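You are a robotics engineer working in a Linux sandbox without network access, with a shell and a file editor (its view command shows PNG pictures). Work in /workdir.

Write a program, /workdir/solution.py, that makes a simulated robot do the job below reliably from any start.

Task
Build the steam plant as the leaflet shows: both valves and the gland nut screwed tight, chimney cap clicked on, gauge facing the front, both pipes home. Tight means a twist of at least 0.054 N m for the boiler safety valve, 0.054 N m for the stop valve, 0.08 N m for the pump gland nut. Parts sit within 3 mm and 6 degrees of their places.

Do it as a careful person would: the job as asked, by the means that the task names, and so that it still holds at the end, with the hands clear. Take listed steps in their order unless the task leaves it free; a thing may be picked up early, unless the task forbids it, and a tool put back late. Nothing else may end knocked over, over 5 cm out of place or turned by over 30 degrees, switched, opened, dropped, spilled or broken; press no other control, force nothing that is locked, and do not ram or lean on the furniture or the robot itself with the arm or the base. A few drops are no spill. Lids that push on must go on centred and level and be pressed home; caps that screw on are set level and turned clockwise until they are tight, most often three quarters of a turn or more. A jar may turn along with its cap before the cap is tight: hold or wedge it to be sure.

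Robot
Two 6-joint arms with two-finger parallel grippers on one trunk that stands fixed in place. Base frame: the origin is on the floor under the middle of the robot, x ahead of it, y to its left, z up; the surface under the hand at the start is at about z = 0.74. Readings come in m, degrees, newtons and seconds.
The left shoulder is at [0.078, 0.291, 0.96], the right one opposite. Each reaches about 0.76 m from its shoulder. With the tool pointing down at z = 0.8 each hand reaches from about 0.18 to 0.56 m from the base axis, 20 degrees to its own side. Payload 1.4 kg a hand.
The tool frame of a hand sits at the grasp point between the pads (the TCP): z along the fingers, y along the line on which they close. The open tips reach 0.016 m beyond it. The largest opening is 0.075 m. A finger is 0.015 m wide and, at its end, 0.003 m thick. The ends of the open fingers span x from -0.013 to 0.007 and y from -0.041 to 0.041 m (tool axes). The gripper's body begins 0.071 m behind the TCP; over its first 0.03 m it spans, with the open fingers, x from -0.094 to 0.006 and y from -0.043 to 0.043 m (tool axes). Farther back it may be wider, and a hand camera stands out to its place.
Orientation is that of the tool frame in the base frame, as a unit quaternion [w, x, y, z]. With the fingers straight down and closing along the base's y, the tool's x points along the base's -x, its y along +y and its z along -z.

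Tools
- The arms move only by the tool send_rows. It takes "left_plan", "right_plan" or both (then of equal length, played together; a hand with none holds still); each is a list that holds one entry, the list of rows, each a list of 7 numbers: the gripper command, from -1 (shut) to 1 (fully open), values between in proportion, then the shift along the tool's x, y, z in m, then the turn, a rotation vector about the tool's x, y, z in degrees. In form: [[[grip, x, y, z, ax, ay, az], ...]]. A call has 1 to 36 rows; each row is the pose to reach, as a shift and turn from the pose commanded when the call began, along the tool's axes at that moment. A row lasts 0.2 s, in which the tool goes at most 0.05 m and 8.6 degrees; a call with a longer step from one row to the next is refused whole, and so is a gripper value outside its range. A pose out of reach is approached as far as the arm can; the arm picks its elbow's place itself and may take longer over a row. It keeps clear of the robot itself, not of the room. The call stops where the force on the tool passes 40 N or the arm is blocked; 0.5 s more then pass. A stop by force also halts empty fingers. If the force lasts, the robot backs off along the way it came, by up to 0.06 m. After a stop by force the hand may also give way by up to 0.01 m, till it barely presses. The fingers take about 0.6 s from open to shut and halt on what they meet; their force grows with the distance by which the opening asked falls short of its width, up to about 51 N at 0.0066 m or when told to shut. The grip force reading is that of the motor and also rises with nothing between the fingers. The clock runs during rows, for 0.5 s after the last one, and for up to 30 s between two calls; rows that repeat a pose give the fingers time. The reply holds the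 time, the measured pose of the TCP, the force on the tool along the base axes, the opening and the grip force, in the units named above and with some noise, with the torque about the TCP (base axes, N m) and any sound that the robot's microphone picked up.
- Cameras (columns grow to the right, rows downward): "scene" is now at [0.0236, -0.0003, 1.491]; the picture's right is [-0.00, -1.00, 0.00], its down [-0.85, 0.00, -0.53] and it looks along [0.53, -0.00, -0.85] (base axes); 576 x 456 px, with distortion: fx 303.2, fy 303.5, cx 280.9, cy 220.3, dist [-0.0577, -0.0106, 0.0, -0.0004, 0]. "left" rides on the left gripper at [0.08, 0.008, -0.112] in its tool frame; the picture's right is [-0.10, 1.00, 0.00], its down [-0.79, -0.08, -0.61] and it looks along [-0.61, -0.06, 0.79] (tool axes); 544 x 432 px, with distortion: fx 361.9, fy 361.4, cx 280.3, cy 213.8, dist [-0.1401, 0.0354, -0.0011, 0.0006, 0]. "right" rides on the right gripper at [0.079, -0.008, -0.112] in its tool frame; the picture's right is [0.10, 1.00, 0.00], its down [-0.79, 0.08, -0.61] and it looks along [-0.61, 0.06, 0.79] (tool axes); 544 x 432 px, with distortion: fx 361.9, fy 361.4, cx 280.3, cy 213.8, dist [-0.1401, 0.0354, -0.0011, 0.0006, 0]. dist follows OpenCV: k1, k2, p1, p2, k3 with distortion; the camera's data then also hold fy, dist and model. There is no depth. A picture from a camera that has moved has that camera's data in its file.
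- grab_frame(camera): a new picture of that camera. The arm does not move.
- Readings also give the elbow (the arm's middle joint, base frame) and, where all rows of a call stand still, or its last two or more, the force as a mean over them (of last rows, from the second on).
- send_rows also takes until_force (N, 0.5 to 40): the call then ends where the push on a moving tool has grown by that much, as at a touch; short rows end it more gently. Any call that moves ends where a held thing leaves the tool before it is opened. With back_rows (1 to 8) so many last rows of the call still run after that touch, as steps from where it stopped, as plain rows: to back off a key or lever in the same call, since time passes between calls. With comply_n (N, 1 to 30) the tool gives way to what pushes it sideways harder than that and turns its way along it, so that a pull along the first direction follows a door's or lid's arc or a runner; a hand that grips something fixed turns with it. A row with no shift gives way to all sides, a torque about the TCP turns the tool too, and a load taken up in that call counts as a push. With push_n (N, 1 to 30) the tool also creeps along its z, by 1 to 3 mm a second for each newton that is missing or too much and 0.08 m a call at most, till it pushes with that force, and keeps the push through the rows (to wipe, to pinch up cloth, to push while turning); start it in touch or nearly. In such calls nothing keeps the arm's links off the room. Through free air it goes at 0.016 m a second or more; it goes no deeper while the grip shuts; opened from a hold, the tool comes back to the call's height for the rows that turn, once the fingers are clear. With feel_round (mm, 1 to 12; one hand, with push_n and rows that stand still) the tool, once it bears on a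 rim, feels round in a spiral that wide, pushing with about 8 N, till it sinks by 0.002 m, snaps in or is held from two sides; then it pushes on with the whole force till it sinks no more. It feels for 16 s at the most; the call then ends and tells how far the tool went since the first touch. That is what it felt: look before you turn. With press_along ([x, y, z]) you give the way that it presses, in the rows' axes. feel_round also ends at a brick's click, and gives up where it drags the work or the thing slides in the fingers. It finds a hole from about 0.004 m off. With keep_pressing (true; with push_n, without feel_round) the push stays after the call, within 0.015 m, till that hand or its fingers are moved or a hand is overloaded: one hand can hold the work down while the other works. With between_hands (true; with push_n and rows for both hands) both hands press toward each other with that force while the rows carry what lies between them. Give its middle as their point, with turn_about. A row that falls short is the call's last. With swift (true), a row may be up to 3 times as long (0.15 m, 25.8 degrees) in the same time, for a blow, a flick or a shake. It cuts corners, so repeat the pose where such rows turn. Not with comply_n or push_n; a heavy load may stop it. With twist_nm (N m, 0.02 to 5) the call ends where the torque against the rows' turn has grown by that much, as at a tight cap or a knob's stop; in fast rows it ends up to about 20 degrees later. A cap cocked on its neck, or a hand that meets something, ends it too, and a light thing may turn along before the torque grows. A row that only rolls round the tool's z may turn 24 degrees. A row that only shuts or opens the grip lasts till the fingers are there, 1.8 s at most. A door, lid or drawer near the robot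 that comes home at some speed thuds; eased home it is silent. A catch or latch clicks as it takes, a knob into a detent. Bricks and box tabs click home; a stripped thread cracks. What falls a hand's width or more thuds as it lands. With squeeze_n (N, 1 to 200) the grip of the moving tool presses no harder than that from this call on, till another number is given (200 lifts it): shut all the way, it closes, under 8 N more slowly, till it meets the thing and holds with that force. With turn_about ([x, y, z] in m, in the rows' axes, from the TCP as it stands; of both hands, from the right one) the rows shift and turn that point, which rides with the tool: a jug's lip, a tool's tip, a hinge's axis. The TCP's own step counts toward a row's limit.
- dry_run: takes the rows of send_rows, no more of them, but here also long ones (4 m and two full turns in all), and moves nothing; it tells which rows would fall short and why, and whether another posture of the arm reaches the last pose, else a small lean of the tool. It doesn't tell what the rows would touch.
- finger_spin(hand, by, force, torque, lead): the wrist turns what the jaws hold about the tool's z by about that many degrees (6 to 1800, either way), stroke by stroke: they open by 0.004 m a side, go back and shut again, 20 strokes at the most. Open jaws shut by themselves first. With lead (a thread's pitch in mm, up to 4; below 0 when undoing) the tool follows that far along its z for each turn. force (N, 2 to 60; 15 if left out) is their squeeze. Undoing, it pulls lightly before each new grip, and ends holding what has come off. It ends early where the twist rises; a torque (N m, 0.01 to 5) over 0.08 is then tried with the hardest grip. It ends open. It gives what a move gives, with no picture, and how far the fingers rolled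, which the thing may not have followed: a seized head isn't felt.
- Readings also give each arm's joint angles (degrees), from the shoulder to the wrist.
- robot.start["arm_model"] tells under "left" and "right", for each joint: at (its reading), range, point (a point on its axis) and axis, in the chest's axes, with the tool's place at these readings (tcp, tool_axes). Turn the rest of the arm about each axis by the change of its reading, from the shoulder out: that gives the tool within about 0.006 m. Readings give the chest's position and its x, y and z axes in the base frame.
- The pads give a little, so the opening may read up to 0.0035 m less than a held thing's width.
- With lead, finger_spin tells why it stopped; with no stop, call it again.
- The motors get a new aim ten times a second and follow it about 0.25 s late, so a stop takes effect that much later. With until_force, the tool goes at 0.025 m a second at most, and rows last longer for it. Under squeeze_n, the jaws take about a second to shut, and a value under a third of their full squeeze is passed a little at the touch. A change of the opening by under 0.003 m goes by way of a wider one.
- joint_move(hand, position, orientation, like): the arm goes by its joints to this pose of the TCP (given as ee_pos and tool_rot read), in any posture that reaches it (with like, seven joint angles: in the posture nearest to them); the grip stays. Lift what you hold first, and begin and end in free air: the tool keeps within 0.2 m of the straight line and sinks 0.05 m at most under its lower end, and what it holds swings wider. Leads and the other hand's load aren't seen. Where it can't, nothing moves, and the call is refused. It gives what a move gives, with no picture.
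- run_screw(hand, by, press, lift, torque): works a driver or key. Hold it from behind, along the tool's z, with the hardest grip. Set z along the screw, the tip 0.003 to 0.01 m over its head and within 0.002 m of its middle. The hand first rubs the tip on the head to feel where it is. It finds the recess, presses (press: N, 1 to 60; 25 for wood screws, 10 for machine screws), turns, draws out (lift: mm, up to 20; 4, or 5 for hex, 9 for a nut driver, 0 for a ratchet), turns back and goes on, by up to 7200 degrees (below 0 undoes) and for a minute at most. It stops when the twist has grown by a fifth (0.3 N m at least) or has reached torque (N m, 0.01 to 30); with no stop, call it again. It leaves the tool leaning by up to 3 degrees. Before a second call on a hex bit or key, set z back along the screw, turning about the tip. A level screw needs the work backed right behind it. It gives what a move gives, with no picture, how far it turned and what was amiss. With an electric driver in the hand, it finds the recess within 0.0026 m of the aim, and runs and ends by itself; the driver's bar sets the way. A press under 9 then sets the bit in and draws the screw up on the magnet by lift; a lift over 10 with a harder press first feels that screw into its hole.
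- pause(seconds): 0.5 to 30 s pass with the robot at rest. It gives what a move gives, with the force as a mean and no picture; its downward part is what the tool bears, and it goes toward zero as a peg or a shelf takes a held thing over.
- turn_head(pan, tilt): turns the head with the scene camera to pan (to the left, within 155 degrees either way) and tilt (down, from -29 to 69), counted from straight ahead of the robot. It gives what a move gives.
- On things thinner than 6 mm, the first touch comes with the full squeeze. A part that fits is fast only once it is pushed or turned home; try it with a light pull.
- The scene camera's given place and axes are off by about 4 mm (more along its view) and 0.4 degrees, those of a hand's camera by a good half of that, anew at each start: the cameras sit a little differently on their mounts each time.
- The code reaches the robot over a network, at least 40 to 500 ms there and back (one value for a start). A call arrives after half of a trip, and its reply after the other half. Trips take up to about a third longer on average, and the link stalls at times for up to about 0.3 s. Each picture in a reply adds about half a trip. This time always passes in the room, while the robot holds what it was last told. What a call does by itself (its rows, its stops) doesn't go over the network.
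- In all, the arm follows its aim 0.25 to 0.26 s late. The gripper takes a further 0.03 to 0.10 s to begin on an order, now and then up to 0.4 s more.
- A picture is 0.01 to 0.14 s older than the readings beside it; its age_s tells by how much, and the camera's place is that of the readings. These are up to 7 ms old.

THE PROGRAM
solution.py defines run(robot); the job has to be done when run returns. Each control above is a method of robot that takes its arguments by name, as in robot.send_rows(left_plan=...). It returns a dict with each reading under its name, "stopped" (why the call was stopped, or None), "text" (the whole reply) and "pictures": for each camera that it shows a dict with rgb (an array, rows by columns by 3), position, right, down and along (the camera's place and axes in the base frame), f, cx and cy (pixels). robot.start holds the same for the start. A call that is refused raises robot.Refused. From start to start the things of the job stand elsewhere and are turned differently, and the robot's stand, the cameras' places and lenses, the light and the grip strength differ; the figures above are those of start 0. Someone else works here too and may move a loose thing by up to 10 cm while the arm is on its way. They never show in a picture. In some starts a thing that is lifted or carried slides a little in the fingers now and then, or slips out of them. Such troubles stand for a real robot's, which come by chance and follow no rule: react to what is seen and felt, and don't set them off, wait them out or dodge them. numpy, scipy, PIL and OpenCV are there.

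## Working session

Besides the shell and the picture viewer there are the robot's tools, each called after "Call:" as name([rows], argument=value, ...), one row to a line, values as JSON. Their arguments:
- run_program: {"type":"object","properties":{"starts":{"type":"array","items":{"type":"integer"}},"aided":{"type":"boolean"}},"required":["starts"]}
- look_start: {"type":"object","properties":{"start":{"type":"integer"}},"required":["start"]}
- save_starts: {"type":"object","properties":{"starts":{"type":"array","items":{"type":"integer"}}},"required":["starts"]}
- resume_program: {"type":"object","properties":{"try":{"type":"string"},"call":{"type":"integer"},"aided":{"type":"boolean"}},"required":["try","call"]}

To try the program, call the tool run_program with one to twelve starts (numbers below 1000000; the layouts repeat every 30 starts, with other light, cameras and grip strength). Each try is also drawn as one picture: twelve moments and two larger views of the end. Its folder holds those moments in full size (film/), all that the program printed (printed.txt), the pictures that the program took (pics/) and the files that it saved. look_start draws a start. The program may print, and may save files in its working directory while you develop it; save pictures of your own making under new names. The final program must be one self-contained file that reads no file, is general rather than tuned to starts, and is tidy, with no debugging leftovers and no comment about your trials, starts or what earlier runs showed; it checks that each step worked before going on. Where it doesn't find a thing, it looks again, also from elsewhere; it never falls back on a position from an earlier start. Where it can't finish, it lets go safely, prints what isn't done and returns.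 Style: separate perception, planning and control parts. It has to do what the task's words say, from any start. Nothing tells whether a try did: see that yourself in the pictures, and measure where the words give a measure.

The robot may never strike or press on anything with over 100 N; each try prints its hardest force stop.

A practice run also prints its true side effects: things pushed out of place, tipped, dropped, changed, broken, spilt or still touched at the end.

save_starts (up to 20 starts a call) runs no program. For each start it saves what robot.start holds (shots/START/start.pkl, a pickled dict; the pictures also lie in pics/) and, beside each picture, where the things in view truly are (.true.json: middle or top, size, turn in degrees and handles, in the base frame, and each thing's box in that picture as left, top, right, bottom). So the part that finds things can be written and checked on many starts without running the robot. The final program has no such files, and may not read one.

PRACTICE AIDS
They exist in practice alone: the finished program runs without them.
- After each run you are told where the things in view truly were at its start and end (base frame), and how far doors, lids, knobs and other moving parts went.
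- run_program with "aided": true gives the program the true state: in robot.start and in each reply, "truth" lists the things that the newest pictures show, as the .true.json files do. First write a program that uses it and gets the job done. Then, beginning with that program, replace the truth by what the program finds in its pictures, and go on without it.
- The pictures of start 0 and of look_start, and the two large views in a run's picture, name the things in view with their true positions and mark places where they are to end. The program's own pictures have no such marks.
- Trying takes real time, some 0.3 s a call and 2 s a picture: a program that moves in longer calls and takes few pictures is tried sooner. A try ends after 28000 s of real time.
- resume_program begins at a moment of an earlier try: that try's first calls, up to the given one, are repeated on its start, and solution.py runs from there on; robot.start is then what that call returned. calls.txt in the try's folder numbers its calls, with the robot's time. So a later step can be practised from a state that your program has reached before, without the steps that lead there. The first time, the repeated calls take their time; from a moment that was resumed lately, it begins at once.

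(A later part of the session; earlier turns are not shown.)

```bash
cd /workdir; cat src/26_scene.py src/28_search.py
```

```text
# =============================================================================
# Perception: the scene
# =============================================================================

TABLE_HEIGHT = 0.74
BOARD_TOP = TABLE_HEIGHT + 9 * MM
LIFT = 15 * MM
BOARD, BEDPLATE, LEAFLET = board_shape(), bedplate_shape(), leaflet_shape()
HOLDER, CUP = holder_shape(), cup_shape()
BEDPLATE_ON_BOARD = shift(0.3 * MM, 35.5 * MM, 9 * MM)
LEAFLET_BY_BOARD = shift(y=0.23)
HOLDERS_ON_BOARD = {"gauge": [(-64.6, -99.6)], "wide pipe": [(-8.7, -99.8), (39.4, -99.8)],
                    "narrow pipe": [(93.4, -99.8), (127.5, -99.8)], "safety valve": [(-200, -30.5)],
                    "ram": [(190.5, 115.3)]}


def find_bedplate(view):
    """The pose of the red patch that is most like the bedplate in size."""
    red, green, blue = np.moveaxis(np.float32(view.image), 2, 0)
    mask = np.uint8((red > 1.9 * green) & (red > 1.6 * blue) & (red > 30))
    mask = cv2.morphologyEx(mask, cv2.MORPH_OPEN, np.ones((3, 3)))
    size, level = (BEDPLATE.high - BEDPLATE.low)[:2], BOARD_TOP + 7 * MM
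    best, least = None, 0.08
    for contour in cv2.findContours(mask, cv2.RETR_EXTERNAL, cv2.CHAIN_APPROX_NONE)[0]:
        corners = np.float32(view.on_level(contour[:, 0], level)[:, :2])
        centre, sides, angle = cv2.minAreaRect(corners)
        miss = abs(np.sort(sides)[::-1] - size).sum()
        if miss < least:
            yaw = (angle * DEG + (np.pi / 2 if sides[0] < sides[1] else 0)) % np.pi - np.pi
            best, least = pose(rotation(UP * yaw), (*centre, BOARD_TOP)), miss
    return best


class Scene:
    """The board with what is fixed to it, the leaflet, and the parts as last seen."""

    def __init__(self, bedplate_pose):
        self.board = Body("board", BOARD, bedplate_pose @ inverse(BEDPLATE_ON_BOARD))
        self.bedplate = Body("bedplate", BEDPLATE, BEDPLATE_ON_BOARD, self.board)
        self.leaflet = Body("leaflet", LEAFLET, LEAFLET_BY_BOARD, self.board)
        self.holders = [Body("holder", CUP if name == "ram" else HOLDER,
                             shift(x * MM, y * MM, 9 * MM), self.board)
                        for name, places in HOLDERS_ON_BOARD.items() for x, y in places]
        self.table = None
        self.parts, self.seated, self.fastened = {}, [], set()

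    @classmethod
    def from_overview(cls, view):
        place = find_bedplate(view)
        if place is None:
            return None
        scene = cls(place)
        scene.board.loosen(information([0.02, 0.02, 1e-5], [1e-5, 1e-5, 5 * DEG]))
        pairs = [(view, scene.board), (view, scene.bedplate)]
        outlines, _ = fit(pairs, [view, scene.board])
        if outlines[pairs[1]].support() < 0.4:
            return None
        scene.find_leaflet(view)
        scene.find_table(view)
        return scene

    def find_leaflet(self, view):
        """Slides the leaflet's outline over the picture, at a few headings, and fits the best."""
        trials = []
        for yaw in np.arange(-12, 13, 3) * DEG:
            self.leaflet.local = LEAFLET_BY_BOARD @ turn(UP, yaw)
            outline = Outline(view, self.leaflet)
            score = outline.slide(50, 2)
            foot = self.leaflet.world[:3, 3]
            step = view.on_level(view.project(foot) + best_shift(score), TABLE_HEIGHT)[0] - foot
            trials.append((score.max(), inverse(self.board.world) @ shift(*step) @ self.leaflet.world))
        self.leaflet.local = max(trials, key=lambda trial: trial[0])[1]
        self.leaflet.loosen(information([0.02, 0.02, 1e-5], [1e-5, 1e-5, 3 * DEG]))
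        fit([(view, self.leaflet)], [self.leaflet], spreads=(3, 2, 1))
        view.forget()

    def find_table(self, view):
        """The outline of the wooden top around the board."""
        wood = likelihood(tones(view.image) - self.mat_tone(view), *TONES[TABLE]) > 30
        wood = cv2.morphologyEx(np.uint8(wood), cv2.MORPH_OPEN, np.ones((5, 5)))
        places = [carry(self.board.world, BOARD.hull * 1.2)]
        for contour in cv2.findContours(wood, cv2.RETR_EXTERNAL, cv2.CHAIN_APPROX_SIMPLE)[0]:
            rim = view.on_level(contour[:, 0], TABLE_HEIGHT)
            if self.inset(rim, self.board).max() > -0.05:
                places.append(rim)
        self.table = ConvexHull(np.vstack(places)[:, :2]).equations

    def off_table(self, places):
        """How far beyond the table's rim the places lie."""
        return (places[..., :2] @ self.table[:, :2].T + self.table[:, 2]).max(-1)

    def table_pixels(self, view):
        """The mask of pixels that have the table behind them."""
        pixels = np.stack(np.meshgrid(*(np.arange(4, size, 8) for size in view.size)), -1)
        mask = self.off_table(view.on_level(pixels.reshape(-1, 2), TABLE_HEIGHT)) < 0
        return cv2.resize(np.uint8(mask.reshape(pixels.shape[:2])), tuple(view.size))

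    def mat_tone(self, view):
        """The board's colour in a picture, by which the other colours are judged."""
        spots = carry(self.board.world, BOARD.skin[BOARD.skin_normal[:, 2] > 0.9])
        spots = spots[view.sees(spots, [self.bedplate])]
        if len(spots) < 15:
            return tones(USUAL_MAT)
        return tones(np.median(view.sample(view.project(spots)[None])[0], 0))

    def ground(self, places, ramp=1e-4):
        """The height of the table, the board or the bedplate under places."""
        height = np.full(places.shape[:-1], TABLE_HEIGHT)
        for body, thickness in (self.board, 9 * MM), (self.bedplate, 8 * MM):
            height += thickness * np.clip(0.5 + self.inset(places, body) / ramp, 0, 1)
        return height

    def in_holder(self, name):
        """The pose of a part that stands in the holder made for it."""
        middle = np.mean(HOLDERS_ON_BOARD[name], 0) * MM
        return self.board.world @ shift(*middle, 12 * MM)

    def base_of(self, kind):
        return self.bedplate if kind.base == "bedplate" else self.parts[kind.base]

    def seat_of(self, kind):
        return self.base_of(kind).world @ kind.seat_pose

    def seat_like(self, kind, place):
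        """Of the poses that put a part on its seat, the one nearest to a place."""
        seat = self.seat_of(kind)
        if kind.symmetry == ROUND:
            return spun_like(seat, place)
        return max((seat @ twin for twin in kind.twins), key=lambda twin: twin[:3, 0] @ place[:3, 0])

    def near_seat(self, body):
        kind = KINDS[body.name]
        if kind.base in KINDS and not self.is_seated(KINDS[kind.base]):
            return False
        offset = (body.world - self.seat_of(kind))[:3, 3]
        return np.hypot(*offset[:2]) < 10 * MM and offset[2] > -5 * MM

    def is_captive(self, body):
        """Whether a part may have caught on its thread or catch, and must not be lifted."""
        kind = KINDS[body.name]
        return (kind.is_fastener and body.parent is None and self.near_seat(body) and body.world[2, 2] > 0.99
                and (body.world - self.seat_of(kind))[2, 3] < (kind.entry - 1.5) * MM)

    def is_fast(self, kind):
        return not kind.is_fastener or kind.name in self.fastened

    def is_seated(self, kind):
        return self.parts.get(kind.name) in self.seated

    def is_pinned(self, kind):
        """Whether a later part holds this one down."""
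        return self.parts.get(PINNED_BY.get(kind.name)) in self.seated

    def note(self, body):
        """Notes where a part has been found; the parts that sit on it go along."""
        self.parts[body.name] = body
        for rider in self.seated:
            if rider.parent.name == body.name:
                rider.parent = body

    def attach(self, kind):
        """Notes that a part is on its seat."""
        body = self.parts[kind.name]
        body.parent, body.local = self.base_of(kind), kind.seat_pose
        self.seated.append(body)

    def detach(self, body):
        """Notes that a part stands where it is by itself."""
        body.local, body.parent = body.world, None
        if body in self.seated:
            self.seated.remove(body)

    def foreseen(self, kind):
        """The scene as it will be when a part's turn comes."""
        scene = copy.copy(self)
        scene.parts, scene.seated = {name: copy.copy(body) for name, body in self.parts.items()}, []
        for earlier in itertools.takewhile(lambda other: other is not kind, KINDS.values()):
            scene.parts[earlier.name] = Body(earlier.name, earlier.shape, np.eye(4))
            scene.attach(earlier)
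        return scene

    def holder_under(self, point):
        return next((holder for holder in self.holders
                     if np.linalg.norm((point - holder.middle)[:2]) < 7 * MM), None)

    def holder_of(self, shape, place):
        points = carry(place, shape.hull)
        return self.holder_under(points[points[:, 2].argmin()])

    def lift_for(self, body):
        """How far a part must rise to come free of where it rests."""
        if self.near_seat(body):
            return LIFT + KINDS[body.name].rim
        holder = self.holder_of(body.shape, body.world)
        return LIFT + (holder.shape.high[2] if holder else 0)

    def set_down(self, shape, place):
        """A pose raised or lowered till the part rests on the ground or in a holder."""
        points = carry(place, shape.skin if place[2, 2] < 0.999 else shape.hull)
        lowest = points[points[:, 2].argmin()]
        if self.holder_under(lowest):
            return shift(z=BOARD_TOP + 3 * MM - lowest[2]) @ place
        return shift(z=(self.ground(points) - points[:, 2]).max()) @ place

    def imbalance(self, shape, place):
        """How far a part's centre lies beside what it rests on, or would if it leant a little."""
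        points = carry(place, shape.skin)
        heights, places = points[:, 2] - self.ground(points), np.float32(points[:, :2] / MM)
        lowest = heights.argmin()
        if self.holder_under(points[lowest]):
            return 0.0
        resting = (heights - heights[lowest]) / MM < 1.5 + 0.08 * np.linalg.norm(places - places[lowest], axis=1)
        return max(-cv2.pointPolygonTest(cv2.convexHull(places[resting]), places.mean(0).tolist(), True), 0) * MM

    @staticmethod
    def inset(places, body):
        """How far inside a plate's rim the places lie."""
        local = (places[..., :2] - body.world[:2, 3]) @ body.world[:2, :2]
        return (body.shape.high[:2] - abs(local)).min(-1)

    @property
    def fixtures(self):
        return [self.board, self.bedplate] + self.holders

    def bodies(self, without=()):
        return [body for body in self.fixtures + list(self.parts.values()) if body not in without]

    def landmarks(self, view):
        return [(view, body) for body in self.fixtures + self.seated
                if self.board in body.chain() and view.may_show(body)]

    def register(self, view, loose=None):
        """Finds the camera's true pose from the landmarks, or a loose part. Returns whether they bear it out."""
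        pairs, others = self.landmarks(view) + [(view, loose)] * bool(loose), self.bodies()
        before = np.linalg.inv(view.info)
        doubt = view.focal[0] * np.sqrt(np.diag(before)[[3, 4]].max() + np.diag(before)[:2].max() / 0.1)
        if doubt > 3:
            self.aim_roughly(view, pairs, int(min(4 * doubt, MAP_MARGIN)))
        spreads = (6, 4, 2, 1, 0.7) if doubt > 3 else (2.5, 1, 0.7)
        outlines, (after,) = fit(pairs, [view], others, spreads)
        counts = np.array([len(outline) for outline in outlines.values()])
        correction = twist_between(view.prior, view.local)
        view.is_placed = bool(counts.sum() > 60 and correction @ view.info @ correction < 45
                              and np.average([o.support() for o in outlines.values()], weights=counts) > 0.4)
        if view.is_placed and not loose:
            view.learn(before, correction, after)
        if view.is_placed:
            view.loosen(np.linalg.inv(after))
        else:
            view.local = view.prior.copy()
        return view.is_placed

    def aim_roughly(self, view, pairs, reach):
        """Turns the camera by the shift of the picture that best lays the edges onto it."""
        outlines = [Outline(*pair, self.bodies(), spacing=3) for pair in pairs]
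        scores = [outline.slide(reach, 3) for outline in outlines if len(outline)]
        if scores:
            right, down = best_shift(sum(scores)) / view.focal
            view.local = view.local @ pose(rotation([down, -right, 0]))
        view.forget()

# =============================================================================
# Perception: finding the parts
# =============================================================================

VOXEL, LAYER, LAYERS = 4 * MM, 5 * MM, 18
LEAST_QUALITY, SURE_QUALITY = 0.55, 0.75


def shown_share(view, body, others):
    points = carry(body.world, body.shape.skin[::len(body.shape.skin) // 16])
    return view.sees(points, others).mean() if view.may_show(body) else 0.0


def best_views(views, body, others, count):
    """Views that show the body large and from different sides."""
    sights = np.array([view.world[:3, 3] - body.middle for view in views])
    worth = np.array([shown_share(view, body, others) * view.focal[0] for view in views])
    worth, chosen = worth / np.linalg.norm(sights, axis=1), []
    while len(chosen) < count and worth.max() > 0:
        chosen.append(views[worth.argmax()])
        worth *= np.minimum(angle_between(sights, sights[worth.argmax()]) / (40 * DEG), 1) ** 0.5
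        worth[views.index(chosen[-1])] = 0
    return chosen


def neighbours(body, bodies, reach=0.12):
    return [other for other in bodies if other.name != body.name
            and np.linalg.norm(other.middle - body.middle) < reach + other.shape.radius < 0.3]


def edge_support(outlines):
    outlines = list(outlines)
    return sum(o.support() * len(o) for o in outlines) / (sum(map(len, outlines)) + 10)


def loosen_on_floor(scene, body, lean, distance=6 * MM, angle=15 * DEG):
    """Rests a body on the ground and frees it to slide, turn and roll; over a step or in a holder it may lean."""
    level = np.ptp(scene.ground(carry(body.world, body.shape.hull))) < MM
    is_held = body.local[2, 2] > 0.8 and scene.holder_of(body.shape, body.local)
    upright = level and body.local[2, 2] > np.cos(8 * DEG) and not is_held
    if upright:
        body.local = pose(align(body.local[:3, 2], UP) @ body.local[:3, :3], body.local[:3, 3])
    body.local = scene.set_down(body.shape, body.local)
    axis, lean = body.local[:3, 2], 6 * DEG if is_held else 0.7 * DEG if upright else 2 * DEG if level else lean
    info = information([distance, distance, MM if level else 2 * MM], 1.0)
    info[3:, 3:] = np.linalg.inv(angle ** 2 * (np.outer(UP, UP) + np.outer(axis, axis)) + lean ** 2 * np.eye(3))
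    body.loosen_about(body.local[:3, 3] if is_held else body.middle, info)


def end_for_end(shape, place):
    """Poses of a lying part with its ends swapped."""
    swapped = turn(UP, np.pi, carry(place, shape.skin.mean(0))) @ place
    return [swapped @ shift(z=step * MM) for step in (0, 4, -4)]


class Judge:
    """Fits resting parts to registered views and rates the outcome by edges and colours."""

    def __init__(self, scene, views):
        self.scene, self.views = scene, views
        self.evidence = {view: colour_evidence(view, scene) for view in views}

    def colour_match(self, body, views, others):
        """The mean evidence over what the views show of a body."""
        shape, world = body.shape, body.world
        sample = slice(None, None, len(shape.skin) // 200 + 1)
        normals = shape.skin_normal[sample] @ world[:3, :3].T
        points = carry(world, shape.skin[sample]) + 0.4 * MM * normals
        total, weights = 0.0, 1e-9
        for view in views:
            sight = view.world[:3, 3] - points
            weight = dot(normals, unit(sight)) / np.linalg.norm(sight, axis=1)
            index = np.flatnonzero(weight > 0)
            index = index[view.sees(points[index], others + [body])]
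            u, v = np.int32(view.project(points[index]).T + 0.5)
            total += self.evidence[view][v, u, shape.material[sample][index]] @ weight[index]
            weights += weight[index].sum()
        return total / weights / ODDS_SCALE

    def rate(self, body, outlines, others):
        gap = abs(self.scene.set_down(body.shape, body.local) - body.local)[2, 3]
        colours = self.colour_match(body, [outline.view for outline in outlines], others)
        body.quality = (edge_support(outlines) + 0.15 * colours - 0.02 * max(gap / MM - 2, 0)
                        - 0.02 * np.clip(self.scene.imbalance(body.shape, body.local) / MM - 3, 0, 10)
                        + 0.04 * np.clip(body.local[2, 2] * 2, -1, 1))

    def try_pose(self, kind, place, views, others, stages, lean=15 * DEG):
        """Fits a part from a first pose; the body's quality tells how good it looks."""
        body = Body(kind.name, kind.shape, place)
        for spreads in stages:
            loosen_on_floor(self.scene, body, lean)
            outlines, _ = fit([(view, body) for view in views], [body], others, spreads, rounds=3)
        self.rate(body, outlines.values(), others)
        return body

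    def follow(self, body):
        """The part at or near the pose that it was last seen in, rated by the first view."""
        kind, others = KINDS[body.name], neighbours(body, self.scene.bodies())

        def better(best, places, by):
            trials = [self.try_pose(kind, place, self.views, others, [(5, 2.5), (1.5, 1, 0.7)], 3 * DEG)
                      for place in places]
            return by_quality([best] + [trial for trial in trials if not best or trial.quality > best.quality + by])[0]

        best = better(None, [body.local], 0)
        if best.quality < 0.8:
            steps = 9 * MM * np.exp(2j * np.pi * np.arange(6) / 6)
            best = better(best, [shift(step.real, step.imag) @ body.local for step in steps]
                          + [turn(UP, yaw * DEG, body.middle) @ body.local for yaw in (20, -20, 40, -40)], 0.06)
        if abs(best.local[2, 2]) < 0.8:
            best = better(best, end_for_end(kind.shape, best.local) + end_for_end(kind.shape, body.local), 0.02)
        if kind.symmetry != ROUND and (best.quality < 0.8 or abs(best.local[2, 2]) < 0.8):
            best = better(best, [best.local @ turn(UP, spin * DEG) for spin in (13, -13, 26, -26)], 0.02)
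        self.rate(best, [Outline(self.views[0], best, others)], others)
        return best

    def variants(self, kind, place):
        """Poses that are easily mistaken for this one: spun, end for end, or leaning off the board."""
        middle = carry(place, kind.shape.middle)
        spins = np.arange(0, 360 / kind.symmetry, 30) * DEG if kind.symmetry else [0]
        ends = [place] if place[2, 2] > 0.8 else [
            place, turn(UP if place[2, 2] > -0.8 else X_AXIS, np.pi, middle) @ place]
        places = [end @ turn(UP, spin) for end in ends for spin in spins]
        inset = [self.scene.inset(middle + step * MM, self.scene.board) for step in np.eye(3)]
        if abs(inset[2]) < kind.shape.radius and ends[-1][2, 2] > 0.8:
            axis = ends[-1][:3, 2]
            level = turn(unit(cross(axis, UP)), angle_between(axis, UP), middle) @ ends[-1]
            steepest = np.arctan2(18 * MM, np.ptp(kind.shape.hull[:, 1]))
            hinge = cross(unit(np.subtract(inset, inset[2])), UP)
            places += [turn(hinge, share * steepest, middle) @ level for share in (0, 0.5, 0.9)]
        return places

    def best_of(self, kind, places):
        """The best-looking body from first poses at one site, or None if the site is hidden."""
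        probe = Body(kind.name, kind.shape, places[0])
        others = neighbours(probe, self.scene.bodies())
        views = best_views(self.views, probe, others, 4)
        if not views or max(shown_share(view, probe, others) for view in views) < 0.4:
            return None
        rough = lambda starts: by_quality(
            self.try_pose(kind, place, views[:2], others, [(5, 2.5)]) for place in starts)
        firsts = rough(places)
        seconds = by_quality(rough(self.variants(kind, firsts[0].local)) + firsts[1:])
        fine = lambda starts: by_quality(
            self.try_pose(kind, place, views, others, [(3, 1.5), (1, 0.7)]) for place in starts)
        best = fine(body.local for body in seconds[:3])[0]
        if abs(best.local[2, 2]) < 0.8 and best.quality > LEAST_QUALITY:
            best = by_quality([best] + fine(end_for_end(kind.shape, best.local)))[0]
        return best


def by_quality(bodies):
    return sorted((body for body in bodies if body), key=lambda body: -body.quality)


class Finder(Judge):
    """Searches a patch of the table for parts."""

    def __init__(self, scene, views, low, high):
        super().__init__(scene, views)
        self.grid = np.stack(np.meshgrid(*map(np.arange, low, high, [VOXEL] * 2), indexing="ij"), -1)
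        self.floor = scene.ground(self.grid, ramp=30 * MM)
        self.volume = self.gather_volume()
        behind = carry(inverse(scene.leaflet.world), np.dstack([self.grid, self.floor]))
        self.taken = (behind[..., 1] > -5 * MM) & (abs(behind[..., 0]) < LEAFLET.high[0])
        self.taken |= scene.off_table(self.grid) > 10 * MM

    def gather_volume(self):
        """The views' mean evidence, by material, layer above the floor and place."""
        known = self.scene.holders + list(self.scene.parts.values())
        masks = {view: open_pixels(view, known) * self.scene.table_pixels(view) for view in self.views}
        volume = np.zeros((len(PART_MATERIALS), LAYERS) + self.floor.shape, np.float32)
        for layer in range(LAYERS):
            points = np.dstack([self.grid, self.floor + (layer + 0.5) * LAYER]).reshape(-1, 3)
            total, weights = np.full((len(points), len(volume)), -0.5, np.float32), np.full(len(points), 0.5)
            for view in self.views:
                local = carry(inverse(view.world), points)
                index = np.flatnonzero(abs(local[:, :2]).max(1) < local[:, 2])
                pixels = view.pixels(local[index])
                inside = view.contains(pixels)
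                index, (u, v) = index[inside], np.int32(pixels[inside].T + 0.5)
                weight = masks[view][v, u] * np.minimum(0.3 / local[index, 2], 1)
                total[index] += self.evidence[view][v, u] * np.float32(weight[:, None] / ODDS_SCALE)
                weights[index] += weight
            volume[:, layer] = (total.T / weights).reshape((-1,) + self.floor.shape)
        return volume

    def exclude(self, body):
        """Keeps other parts out of the room that a body takes up."""
        points = carry(body.world, body.shape.skin)
        mask = np.zeros(self.floor.shape, np.uint8)
        cells = np.int32((points[:, :2] - self.grid[0, 0]) / VOXEL + 0.5)
        cv2.fillConvexPoly(mask, cv2.convexHull(cells[:, ::-1].copy()), 1)
        self.volume[:, :, mask > 0] = np.minimum(self.volume[:, :, mask > 0], -1)

    def colour_scores(self, shape, place):
        """The evidence for a part in this attitude at every place of the grid; all its materials count."""
        shown = np.flatnonzero(shape.skin_normal @ place[2, :3] > -0.5)
        sample = np.random.default_rng(0).choice(shown, 90)
        points, materials = carry(place, shape.skin[sample]), shape.material[sample]
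        weights = np.bincount(materials)[materials] ** -0.7
        layers = np.int32(points[:, 2] / LAYER).clip(0, LAYERS - 1)
        cells, pad = np.int32(np.round(points[:, :2] / VOXEL)), 20
        rows, columns = self.floor.shape
        score = np.zeros((rows + 2 * pad, columns + 2 * pad), np.float32)
        for material, layer, (i, j), weight in zip(materials, layers, pad - cells, weights / weights.sum()):
            score[i:i + rows, j:j + columns] += (self.volume[material, layer] + 2) * np.float32(weight)
        return score[pad:-pad, pad:-pad] - 2

    def sites(self, kind):
        """Likely poses of a part, grouped by place, the best first."""
        attitudes = [place for rest in resting_poses(kind) for place in turned_poses(kind, rest, 20 * DEG)]
        found = []
        for place in attitudes:
            score = self.colour_scores(kind.shape, place) - 9 * self.taken + 0.15 * place[2, 2]
            for _ in range(8):
                i, j = np.unravel_index(score.argmax(), score.shape)
                found.append((score[i, j], shift(*self.grid[i, j], self.floor[i, j]) @ place))
                score[max(i - 6, 0):i + 7, max(j - 6, 0):j + 7] = -9
        sites = []
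        for score, place in sorted(found, key=lambda entry: -entry[0]):
            middle = carry(place, kind.shape.middle)
            site = next((site for site in sites if np.linalg.norm(site[0] - middle) < 25 * MM), None)
            if site is None and score > -1.2:
                sites.append((middle, [place]))
            elif site is not None and len(site[1]) < 8:
                site[1].append(place)
        return [places for _, places in sites[:16]]

    def find(self, kind):
        """The best-looking pose of a part, or None if nothing looks like it."""
        sites = self.sites(kind)
        if kind.name in HOLDERS_ON_BOARD:
            leans = [turn(axis, angle * DEG) for axis in (X_AXIS, Y_AXIS) for angle in (14, -14)]
            sites.insert(1, [self.scene.in_holder(kind.name) @ lean for lean in [np.eye(4), *leans]])
        found = []
        for count, places in enumerate(sites, 1):
            found = by_quality(found + [self.best_of(kind, places)])
            if found and found[0].quality > max(1.05 - 0.07 * count, SURE_QUALITY):
                break
        return found[0] if found and found[0].quality > LEAST_QUALITY else None
```

```bash
cd /workdir; cat src/34_route.py; cat dev/lg.sh dev/lq.sh; cat dev/stub.txt
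```

```text
# =============================================================================
# Planning: grasps, and routes from grasp to grasp
# =============================================================================

WIDEST = 75 * MM
JAW_PLAY = 6 * MM
SHALLOWEST = 13
BACK_OFF = 30 * MM
HOVER = 14 * MM
SPINS, PITCHES = np.arange(0, 360, 15), np.arange(-180, 180, 10)
ROOM_COST = (np.inf, 3.0, 1.2, 0.4, 0.1, 0.0)
TRANSFER_COST, BARRED_COST, BRUSH_COST = 3.0, 5.0, 6.0
FIRST_STROKE, STEADY_ELBOW = 45 * DEG, 22 * DEG


def open_for(width, play=JAW_PLAY):
    return np.minimum(width + 2 * play, WIDEST)


def levelled(place):
    """A round part's pose, spun about its axis till its y is level."""
    return place @ turn(UP, heading(place[2, :2]))


class Grasps:
    """The tool's poses on a part. Those of one family hold it alike, as it is round."""

    def __init__(self, kind):
        poses, rows, families = [], [], {}
        skin = thinned(kind.shape.skin, 3 * MM)
        for grip in kind.grips:
            frame = pose(basis(grip.axis), np.array(grip.at) * MM)
            depths = np.linspace(grip.depth, SHALLOWEST, 3 if grip.depth < 9 else 2)
            for spin, pitch, depth in itertools.product(grip.spins or SPINS, PITCHES, depths):
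                tool = frame @ pose(tool_rotation(spin * DEG, pitch * DEG)) @ shift(-grip.front * MM, 0, -depth * MM)
                if self.fits(carry(inverse(tool), skin), grip.width * MM):
                    key = (id(grip), pitch, depth, spin * (kind.symmetry != ROUND))
                    poses.append(tool)
                    rows.append((grip.width * MM, grip.cost + 0.2 * (depth - grip.depth),
                                 families.setdefault(key, len(families))))
        self.poses, (self.width, self.cost, self.family) = np.array(poses), np.array(rows).T

    def add_held(self, kind, tool, width):
        """Adds the grasp in which a hand now holds the part, as a family of its own."""
        spins = SPINS * DEG if kind.symmetry == ROUND else [0]
        self.poses = np.vstack([self.poses, [turn(UP, spin) @ tool for spin in spins]])
        self.width, self.cost, self.family = (
            np.r_[column, np.full(len(spins), value)] for column, value in (
                (self.width, width), (self.cost, 3.0), (self.family, self.family.max() + 1)))

    @staticmethod
    def fits(points, width):
        """Whether the jaws close on the part and nothing else of it is in the gripper's way."""
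        x, y, z = points[:, 0] / MM, abs(points[:, 1]) / MM, points[:, 2] / MM
        back = np.interp(z, (-55, -13, 16), (-63, -31, -9))
        outer = open_for(width) / 2 / MM + np.interp(z, (-55, -13, 16), (26, 9, 5))
        finger = (z < 17.5) & (x > back) & (x < 9) & (y > width / 2 / MM + 1.2) & (y < outer)
        return not (finger | (z < -58) & (x < 12)).any()


@dataclass
class Station:
    """A pose where a part may be picked or put; it is entered from lift above."""
    place: np.ndarray
    lift: float = LIFT
    entry: float = 0.0
    cost: float = 0.0
    final: bool = False
    stroke: float = 0.0
    play: float = JAW_PLAY
    prices: np.ndarray = None
    checked: bool = False


@dataclass
class Leg:
    """One transfer: a hand, the tool's poses on the part at either end, and where the part goes."""
    hand: object
    pick: np.ndarray
    put: np.ndarray
    width: float
    origin: Station
    station: Station
    cost: float


def posture_cost(model, angles, tools):
    leeway = model.leeway(angles) / DEG
    cost = (2 * (1 - leeway / 16).clip(0) ** 2 + (angles[..., 4] / (55 * DEG)) ** 2
            + 0.5 * (angles[..., 5] / (100 * DEG)) ** 2)
    return np.where((leeway > 3) & (stand_gap(model, tools) > STAND_GAP), cost, np.inf)


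def crowding(space, model, tools, cloud):
    """What it costs that the gripper comes near things or the floor, and the wrist near tall things."""
    margin, height = space.measure(tools, cloud)
    gap = space.forearm_gap(model, model.solve(tools, exact=False))
    return (np.take(ROOM_COST, np.searchsorted(MARGINS, margin))
            + np.select([height > 0.8 * MM, height > -0.5 * MM], [0, BRUSH_COST], np.inf)
            + np.where(gap > 2 * MM, np.interp(gap / MM, (5, 10, 15, 25), (BRUSH_COST, 2, 0.7, 0)), np.inf))


class Router:
    """Finds the cheapest chain of transfers that takes a part to its seat."""

    def __init__(self, scene, hands, kind, barred=()):
        self.scene, self.hands, self.kind, self.barred = scene, hands, kind, barred
        self.grasps = Grasps(kind)

    def seats(self, scene):
        kind, shy = self.kind, self.kind.shy * MM
        return [Station(scene.seat_of(kind) @ shift(z=shy) @ twin, kind.rim - shy + HOVER, kind.entry * MM,
                        final=True, stroke=FIRST_STROKE * (kind.thread > 0), play=kind.play * MM)
                for twin in kind.twins]

    def stopovers(self, body, space):
        """Where the part could be put down to be gripped anew: free spots of the board, or its holder."""
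        kind, scene = self.kind, self.scene
        rests = resting_poses(kind)
        stations, attitudes = [], turned_poses(kind, rests[0], 30 * DEG) * kind.stands
        if (body.world[2, 2] < 0.7 or body.parent and not kind.stands) and len(rests) > 1:
            lying = [rest for rest in rests if abs(rest[2, 2]) < 0.7] or rests[1:]
            nearest = max(lying, key=lambda rest: rest[2, :3] @ body.world[2, :3])
            attitudes += turned_poses(kind, nearest, 30 * DEG)
        if kind.name in HOLDERS_ON_BOARD and not kind.stands:
            depth = (CUP if kind.name == "ram" else HOLDER).high[2] - 3 * MM
            headings = np.arange(0, 360, 180 if kind.symmetry == 2 else 15 if kind.symmetry else 360)
            stations += [Station(scene.in_holder(kind.name) @ turn(UP, angle * DEG), depth + HOVER,
                                 depth, cost=1.5) for angle in headings]
        if kind.stands and 0.9 < body.world[2, 2] < 0.99:
            axis = body.world[:3, 2]
            leaning = align(axis, unit(axis + 0.5 * UP)) @ body.world[:3, :3]
            leaning = pose(leaning, -UP * (kind.shape.hull @ leaning[2]).min())
            attitudes += [turn(UP, yaw) @ leaning for yaw in np.arange(0, 360, 30) * DEG]
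        for spot, cost in self.free_spots(space):
            stations += [Station(shift(*spot) @ attitude, cost=cost + 2 * (attitude[2, 2] < 0.999))
                         for attitude in attitudes]
        return stations

    def free_spots(self, space):
        reach = np.ptp(self.kind.shape.hull, axis=0)[:2 if self.kind.stands else 3].max() / 2
        grid = np.array(list(itertools.product(np.arange(-34, 35), np.arange(-14, 15), [0.9]))) * 0.01
        spots = carry(self.scene.board.world, grid)
        spots = spots[(self.scene.inset(spots, self.scene.board) > reach + 8 * MM)
                      & (self.scene.inset(spots, self.scene.bedplate) < -reach - 8 * MM)]
        things = np.vstack([carry(body.world, body.shape.skin[::4]) for body in space.things])
        free = cKDTree(things[:, :2]).query(spots[:, :2])[0] - reach
        chosen = []
        while free.max() > 12 * MM and len(chosen) < 14:
            best = np.argmax(free.clip(max=0.045) - 0.1 * spots[:, 0] * (free > 12 * MM) + (free > 12 * MM))
            chosen.append((spots[best], 30 * max(0.04 - free[best], 0)))
            free[np.linalg.norm(spots - spots[best], axis=1) < 0.07] = 0
        return chosen

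    def price(self, station):
        """The cost of each grasp at a station for each hand, as far as the arm's reach decides."""
        tools = station.place @ self.grasps.poses
        lean = np.arccos(-tools[:, 2, 2].clip(-1, 1))
        station.prices = np.full((len(self.hands), len(tools)), np.inf)
        for hand, prices in zip(self.hands, station.prices):
            index = np.flatnonzero((lean < 92 * DEG) & (tools[:, 2, 3] + 0.2 * tools[:, 2, 0] > 0.6))
            prices[index] = self.grasps.cost[index] / 2 + station.cost / 2 + (
                (lean[index] / (50 * DEG)) ** 2 * (1 if station.entry else 0.3))
            for moved in self.sweep(station, tools):
                index = index[np.isfinite(prices[index])]
                angles = hand.model.solve(moved[index], exact=False)
                prices[index] += posture_cost(hand.model, angles, moved[index]) / 3
                if station.stroke:
                    prices[index] += (1 - hand.model.elbow_leeway(angles) / STEADY_ELBOW).clip(0) ** 2
        for hand, tool in self.barred:
            alike = ((tools[:, :3, :3] * tool[:3, :3]).sum((1, 2)) > 2.8) & (
                np.linalg.norm(tools[:, :3, 3] - tool[:3, 3], axis=1) < 25 * MM)
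            station.prices[self.hands.index(hand), alike] += BARRED_COST

    @staticmethod
    def sweep(station, tools):
        poses = [tools, tools @ shift(z=-BACK_OFF), shift(z=station.lift) @ tools]
        if station.stroke:
            poses.append(turn(UP, -station.stroke, station.place[:3, 3]) @ tools)
        return poses

    def check(self, station, space):
        """Adds to a station's prices what the things around it cost."""
        tools = station.place @ self.grasps.poses
        for (hand, prices), width in itertools.product(zip(self.hands, station.prices),
                                                       np.unique(self.grasps.width)):
            cloud = gripper_cloud(hand.model, open_for(width, station.play))
            worst = np.zeros(len(tools))
            for moved in self.sweep(station, tools)[::-1]:
                index = np.flatnonzero(np.isfinite(prices + worst) & (self.grasps.width == width))
                worst[index] = np.maximum(worst[index], crowding(space, hand.model, moved[index], cloud))
            prices += worst
        station.checked = True

    def cheapest(self, stations, direct=True):
        """The cheapest chain from the first station to a seat, as (hand, family, station) steps."""
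        order = np.argsort(self.grasps.family, kind="stable")
        starts = np.flatnonzero(np.diff(self.grasps.family[order], prepend=-1))
        prices = np.array([np.minimum.reduceat(station.prices[:, order], starts, axis=1).ravel()
                           for station in stations])
        value = np.array([0 if station.final else np.inf for station in stations])
        for _ in range(4):
            onward = prices[1:] + value[1:, None] + TRANSFER_COST
            value = np.minimum(value, (prices + onward.min(0)).min(1))
        options = onward if direct else np.where(value[1:, None] > 0, onward, np.inf)
        cost, chain, here = (prices[0] + options.min(0)).min(), [], 0
        while np.isfinite(cost) and not stations[here].final and len(chain) < 4:
            choice = np.argmin(prices[here] + options.min(0))
            here, options = 1 + options[:, choice].argmin(), onward
            chain.append((*divmod(choice, len(starts)), stations[here]))
        return cost, chain

    def origin(self, body, space):
        """The station that a route starts from; a held part has only the grasp that it is in."""
        holder = next((hand for hand in self.hands if hand.load is body), None)
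        if holder:
            self.grasps.add_held(self.kind, inverse(body.local), holder.load_width)
            held = np.outer([hand is holder for hand in self.hands], self.grasps.family == self.grasps.family[-1])
            return Station(body.world, prices=np.where(held, 0, np.inf))
        if self.kind.symmetry == ROUND:
            body.local = levelled(body.local)
        for play in [self.kind.play * MM] if self.scene.near_seat(body) else [JAW_PLAY, 0.6 * JAW_PLAY]:
            station = Station(body.world, self.scene.lift_for(body), cost=2.0 * (play < JAW_PLAY), play=play)
            self.price(station)
            self.check(station, space)
            if station.prices.min() < BRUSH_COST:
                break
        return station

    def leg(self, origin, hand, family, station, cost=0.0):
        pick, put = (np.argmin(end.prices[hand] + np.where(self.grasps.family == family, 0, np.inf))
                     for end in (origin, station))
        return Leg(self.hands[hand], self.grasps.poses[pick], self.grasps.poses[put],
                   self.grasps.width[pick], origin, station, cost)

    def first_leg(self, body, future=None):
        """The first transfer of the cheapest route, or None if there is no route.

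        With a future scene, the route leads to a stopover now and to the seat only then."""
        space = Space(self.scene, [body])
        stations = [self.origin(body, space)] + self.seats(future or self.scene)
        if future:
            space = Space(self.scene, [body], future.seated)
        for station in stations[1:]:
            self.price(station)
            self.check(station, Space(future, [future.parts[body.name]]) if future else space)
        cost, chain = self.cheapest(stations, not future)
        if cost > 2.4 * TRANSFER_COST and not self.scene.is_captive(body):
            for station in self.stopovers(body, space):
                self.price(station)
                stations.append(station)
            cost, chain = self.cheapest(stations, not future)
            while any(not station.checked for _, _, station in chain):
                for _, _, station in chain:
                    if not station.checked:
                        self.check(station, space)
                cost, chain = self.cheapest(stations, not future)
        return self.leg(stations[0], *chain[0], cost) if chain else None

    def way_down(self, body):
        """The transfer that lays a held part on the board just as it is held, or None."""
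        space, rot = Space(self.scene, [body]), body.world[:3, :3]
        origin, centred = self.origin(body, space), pose(rot, -rot @ body.shape.middle)
        stations = [Station(self.scene.set_down(body.shape, shift(*spot) @ turn(UP, yaw) @ centred), cost=cost)
                    for spot, cost in self.free_spots(space) for yaw in np.arange(0, 360, 45) * DEG]
        for station in stations:
            self.price(station)
            station.prices += origin.prices
        while stations and np.isfinite((best := min(stations, key=lambda s: s.prices.min())).prices.min()):
            if best.checked:
                return self.leg(origin, best.prices.min(1).argmin(), self.grasps.family[-1], best)
            self.check(best, space)
        return None
#!/bin/bash
# lg.sh RUN [from to]: condensed log; with from/to also the moves
f=/workdir/runs/$1/log.txt
if [ -z "$2" ]; then grep "LEG\|TROUBLE\|CONFIRM\|FOUND\|TEXT\|Error\|NOTE" $f | sed -e 's/ [lr]\[[^]]*\]//g' | cut -c1-200
else awk -F'[][]' -v a=$2 -v b=$3 '$2>=a && $2<=b' $f | sed -e 's/ [lr]\[[^]]*\]//g' -e 's/base \[0. 0. 0. 0. 0. 0.\]//' | cut -c1-${4:-260}; fi
#!/bin/bash
# lq.sh RUN from to [width]: terse log
bash /workdir/dev/lg.sh $1 $2 $3 400 | sed -e 's/ \([lr]\) gap \([0-9.]*\) F/ \1\2 F/; s/base \[[^]]*\]//; s/ z \[[^]]*\]//; s/\.\([] ]\)/\1/g; s/ the / /g; s/  */ /g' | grep -v "END calls\|NOTE trouble" | cut -c1-${4:-170}
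import sys; sys.path.insert(0,'/workdir/dev')
from harness import *
run=full
```

```bash
cd /workdir; bash dev/lq.sh 030_start97 815 905 220
```

```text
[815] 3 l5.0 F[-1 2 -1] off[-0.6 -1.2 13.7] rot[0.3 0.7 -0.1] 
[816] 2 l5.0 F[2 -2 -0] off[0.7 -0.5 13] rot[0 0 -0] 
[817] 3 l5.0 F[-2 2 -0] off[-0.8 0.3 7.9] rot[0.2 0.4 0.1] 
[818] 20 l5.0 F[0 -2 2] off[-1.4 -0.4 0.9] rot[0.5 0.7 0.1] 
[819] 10 l5.0 F[2 -2 7] off[-1.2 0 -0.9] rot[0.1 0.3 -0.2] 
[820] 2 l5.0 F[-3 4 -2] off[-0.3 0.7 0.4] rot[0.2 0.2 -0] 
[822] measure narrow pipe q 0.69 in hand [-0 0.1 -0.2] [0.4 -1 0.1] [0.83, 0.89] l5.0 F[-3 4 -2] off[-0.9 -0.8 0.4] rot[-0.9 0.6 -0.5] TRUE [0.469, -0.029, 0.835] yaw -91.0 tilt 1
[823] 2 l5.0 F[3 -3 1] off[-0.1 -0.2 1] rot[-1.3 0.3 -0.5] 
[824] 1 l18.0 F[-0 0 0] tcp-part[-2 -0.3 0.7] 
[825] 3 l18.0 F[-3 4 -2] tcp-part[-10.4 1.7 30.7] 
[826] 3 l18.0 F[1 -2 0] tcp-part[-28.6 5.6 87.7] 
[827] 2 l18.0 F[-0 0 -1] tcp-part[-28.4 5.8 87.7] 
[829] CONFIRM narrow pipe True q 0.75 base q [0.79, 0.9] [-0.3 -1.8 -0.4 -2.9 1.2 -0.8] TRUE [0.469, -0.029, 0.834] yaw -91.0 tilt 0
[830] TEXT ['heard: thud'] 
[830] 10 l18.0 F[-5 1 -0] tcp-part[-2.3 194.8 51] 
[830] NOTE late jaws 
[831] TEXT ['heard: thud'] 
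[831] 1 l74.7 F[-0 0 0] tcp-part[-1.8 195.1 49.9] 
[833] 17 r74.7 F[-2 -1 0]
[834] 2 r74.7 F[-1 -1 1] 
[836] 8 l74.7 F[1 0 2] tcp-part[-131.5 207.8 34.3]
[838] 9 r74.7 F[-1 -0 0]
[839] CONFIRM firebox True q 0.58 base q [0.66, 0.83, 0.72, 0.82] [0.2 0.7 -0.1 -0.2 0.9 -0] TRUE [0.471, 0.114, 0.783] yaw -90.0 tilt 1
[839] CONFIRM boiler False q 0.20 base q [0.41, 0.46, 0.35, 0.59] [-1.7 -0.2 0.1 0.9 2.3 3.3] TRUE [0.419, 0.183, 0.796] yaw -166.0 tilt 105 
[840] 4 l74.7 F[-1 -0 1] tcp-part[-43.7 192 37.5] 
[842] 6 r74.7 F[-4 -1 -1]
[843] CONFIRM boiler False q 0.17 base q [0.41, 0.47, 0.34, 0.59, 0.32, 0.58] [-2.5 -0.4 -0.1 1.4 2.2 2.4] TRUE [0.419, 0.183, 0.796] yaw -166.0 tilt 105
[843] CONFIRM tank True q 0.67 base q [0.65, 0.83, 0.72, 0.82] [0.2 -0.2 -0.3 0.4 0.2 0.5] TRUE [0.47, -0.071, 0.788] yaw -90.0 tilt 0 
[843] CONFIRM pump True q 0.69 base q [0.65, 0.83, 0.72, 0.82] [0.1 0.4 0.1 0.8 0.2 0.2] TRUE [0.47, 0.009, 0.793] yaw 90.0 tilt 0 
[843] CONFIRM gland nut False q 0.65 base q [0.0, 0.64, 0.63, 0.69] [1.6 -3.1 -0.5 -7.7 -2.7 -0] TRUE [0.47, 0.009, 0.831] yaw -155.0 tilt 0 
[844] 8 l74.7 F[-2 2 -2] tcp-part[-149.2 158.2 113.1] 
[846] 6 r74.7 F[-1 -0 -0]
[847] CONFIRM gland nut True q 0.73 base q [0.0, 0.64, 0.63, 0.69, 0.66, 0.67] [0.1 -0.1 0 -0.8 -0.5 0] TRUE [0.47, 0.009, 0.831] yaw -155.0 tilt 0
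[847] CONFIRM lid True q 0.62 base q [0.89, 0.38, 0.59, 0.53] [0.9 -0.4 -0.3 1 0.9 -0] TRUE [0.469, -0.078, 0.821] yaw 44.0 tilt 0 
[847] CONFIRM ram True q 0.72 base q [0.0, 0.64, 0.63, 0.69] [0 0.2 0 0.2 -0.1 0] TRUE [0.47, 0.009, 0.83] yaw 124.0 tilt 0 
[847] CONFIRM wide pipe False q 0.31 base q [0.65, 0.83, 0.72, 0.82] [3.3 2.4 -1 9.3 -2.9 -4.8] TRUE [0.349, -0.219, 0.005] yaw -108.0 tilt 94 
[848] 10 l74.7 F[-3 -0 -1] tcp-part[-74.3 131.7 70.5] 
[850] 4 r74.7 F[2 1 0]
[851] CONFIRM wide pipe False q 0.20 base q [0.65, 0.83, 0.72, 0.82, 0.79, 0.81] [4.5 -1.7 -0.3 3.5 -0.6 2.1] TRUE [0.349, -0.219, 0.005] yaw -108.0 tilt 94
[851] CONFIRM narrow pipe True q 0.74 base q [0.65, 0.83, 0.72, 0.82] [0.6 -1.1 0.5 -1.5 0.1 -0.4] TRUE [0.47, -0.028, 0.834] yaw -91.0 tilt 0 
[851] NOTE review ['wide pipe', 'boiler'] 
[851] CONFIRM boiler False q 0.00 base q [] [0 0 0 0 0 0] TRUE [0.419, 0.183, 0.796] yaw -166.0 tilt 105 
[852] 10 l74.7 F[0 0 1] tcp-part[-44.8 150.1 16.7] 
[854] 6 r74.7 F[-7 -1 -3]
[855] CONFIRM boiler False q 0.15 base q [0.37, 0.7] [-3.1 -4.3 2.3 0.7 3.7 2.2] TRUE [0.419, 0.183, 0.796] yaw -166.0 tilt 105
[855] === LEG boiler right final pick 62@19 put 60@15 width 56 
[856] 21 l74.7 F[-1 -2 -1] 
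[857] 13 r67.6 F[0 1 1] tcp-part[-73.2 -25.5 43.1] 
[858] 2 r67.6 F[0 0 1] tcp-part[-73.5 -25.3 43] 
[859] sight boiler q 0.16 moved [3.9 3 -2.1]
[859] TROUBLE boiler is not where it was TRUE [0.419, 0.183, 0.796] yaw -166.0 tilt 105 
[860] 10 r74.7 F[2 -0 2] tcp-part[-80.4 -65 22.6] 
[862] 7 r74.7 F[-1 -3 -0] tcp-part[-103.3 27.7 17.4]
[864] 21 r74.7 F[0 1 -1] tcp-part[-235.1 -615.9 146.1]
[865] 22 l74.7 F[3 -1 2] 
[867] 10 l75.0 F[-5 3 9]
[868] 2 l74.7 F[-4 2 9] 
[868] NOTE reset follow [-1 3 -0 -2 1 -1] 
[871] 19 l74.7 F[1 -1 -0]
[874] 15 l74.7 F[-0 0 0] 
[876] 17 r74.7 F[-2 -2 2] tcp-part[-71.9 -68.8 19.9]
[877] CONFIRM boiler False q 0.18 base q [0.31, 0.56] [2.8 1.5 1.2 1.9 2 -2.8] TRUE [0.422, 0.182, 0.794] yaw -162.0 tilt 102
[878] 12 l0.0 F[2 0 -1] 
[880] 6 l0.0 F[-1 2 -2]
[881] 2 l0.0 F[-1 1 -1] 
[883] 7 l0.0 F[-4 -1 -3]
[885] 11 l0.0 F[0 -1 1] UNREGISTERED
[887] 15 l0.0 F[2 -0 1]
[888] 12 r0.0 F[2 0 0] tcp-part[-196.3 -433.9 105.6] 
[890] 9 r0.0 F[-1 -1 -1] tcp-part[-207 -194.4 92.5]
[892] 5 r0.0 F[2 1 1] tcp-part[-146.7 -274.6 122.6]
[894] 5 r0.0 F[-2 -2 -2] tcp-part[-8.6 -212.9 100.4]
[896] 12 r0.0 F[-3 -2 -2] tcp-part[-46.3 -241.5 93.3]
[898] 7 r0.0 F[-1 0 -0] tcp-part[11.8 -454.3 123.8]
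[900] 11 r0.0 F[2 -1 2] tcp-part[-78.2 -574.2 93.4] UNREGISTERED
[902] 15 r0.0 F[1 -2 1] tcp-part[-237.1 -614.1 145.1]
```

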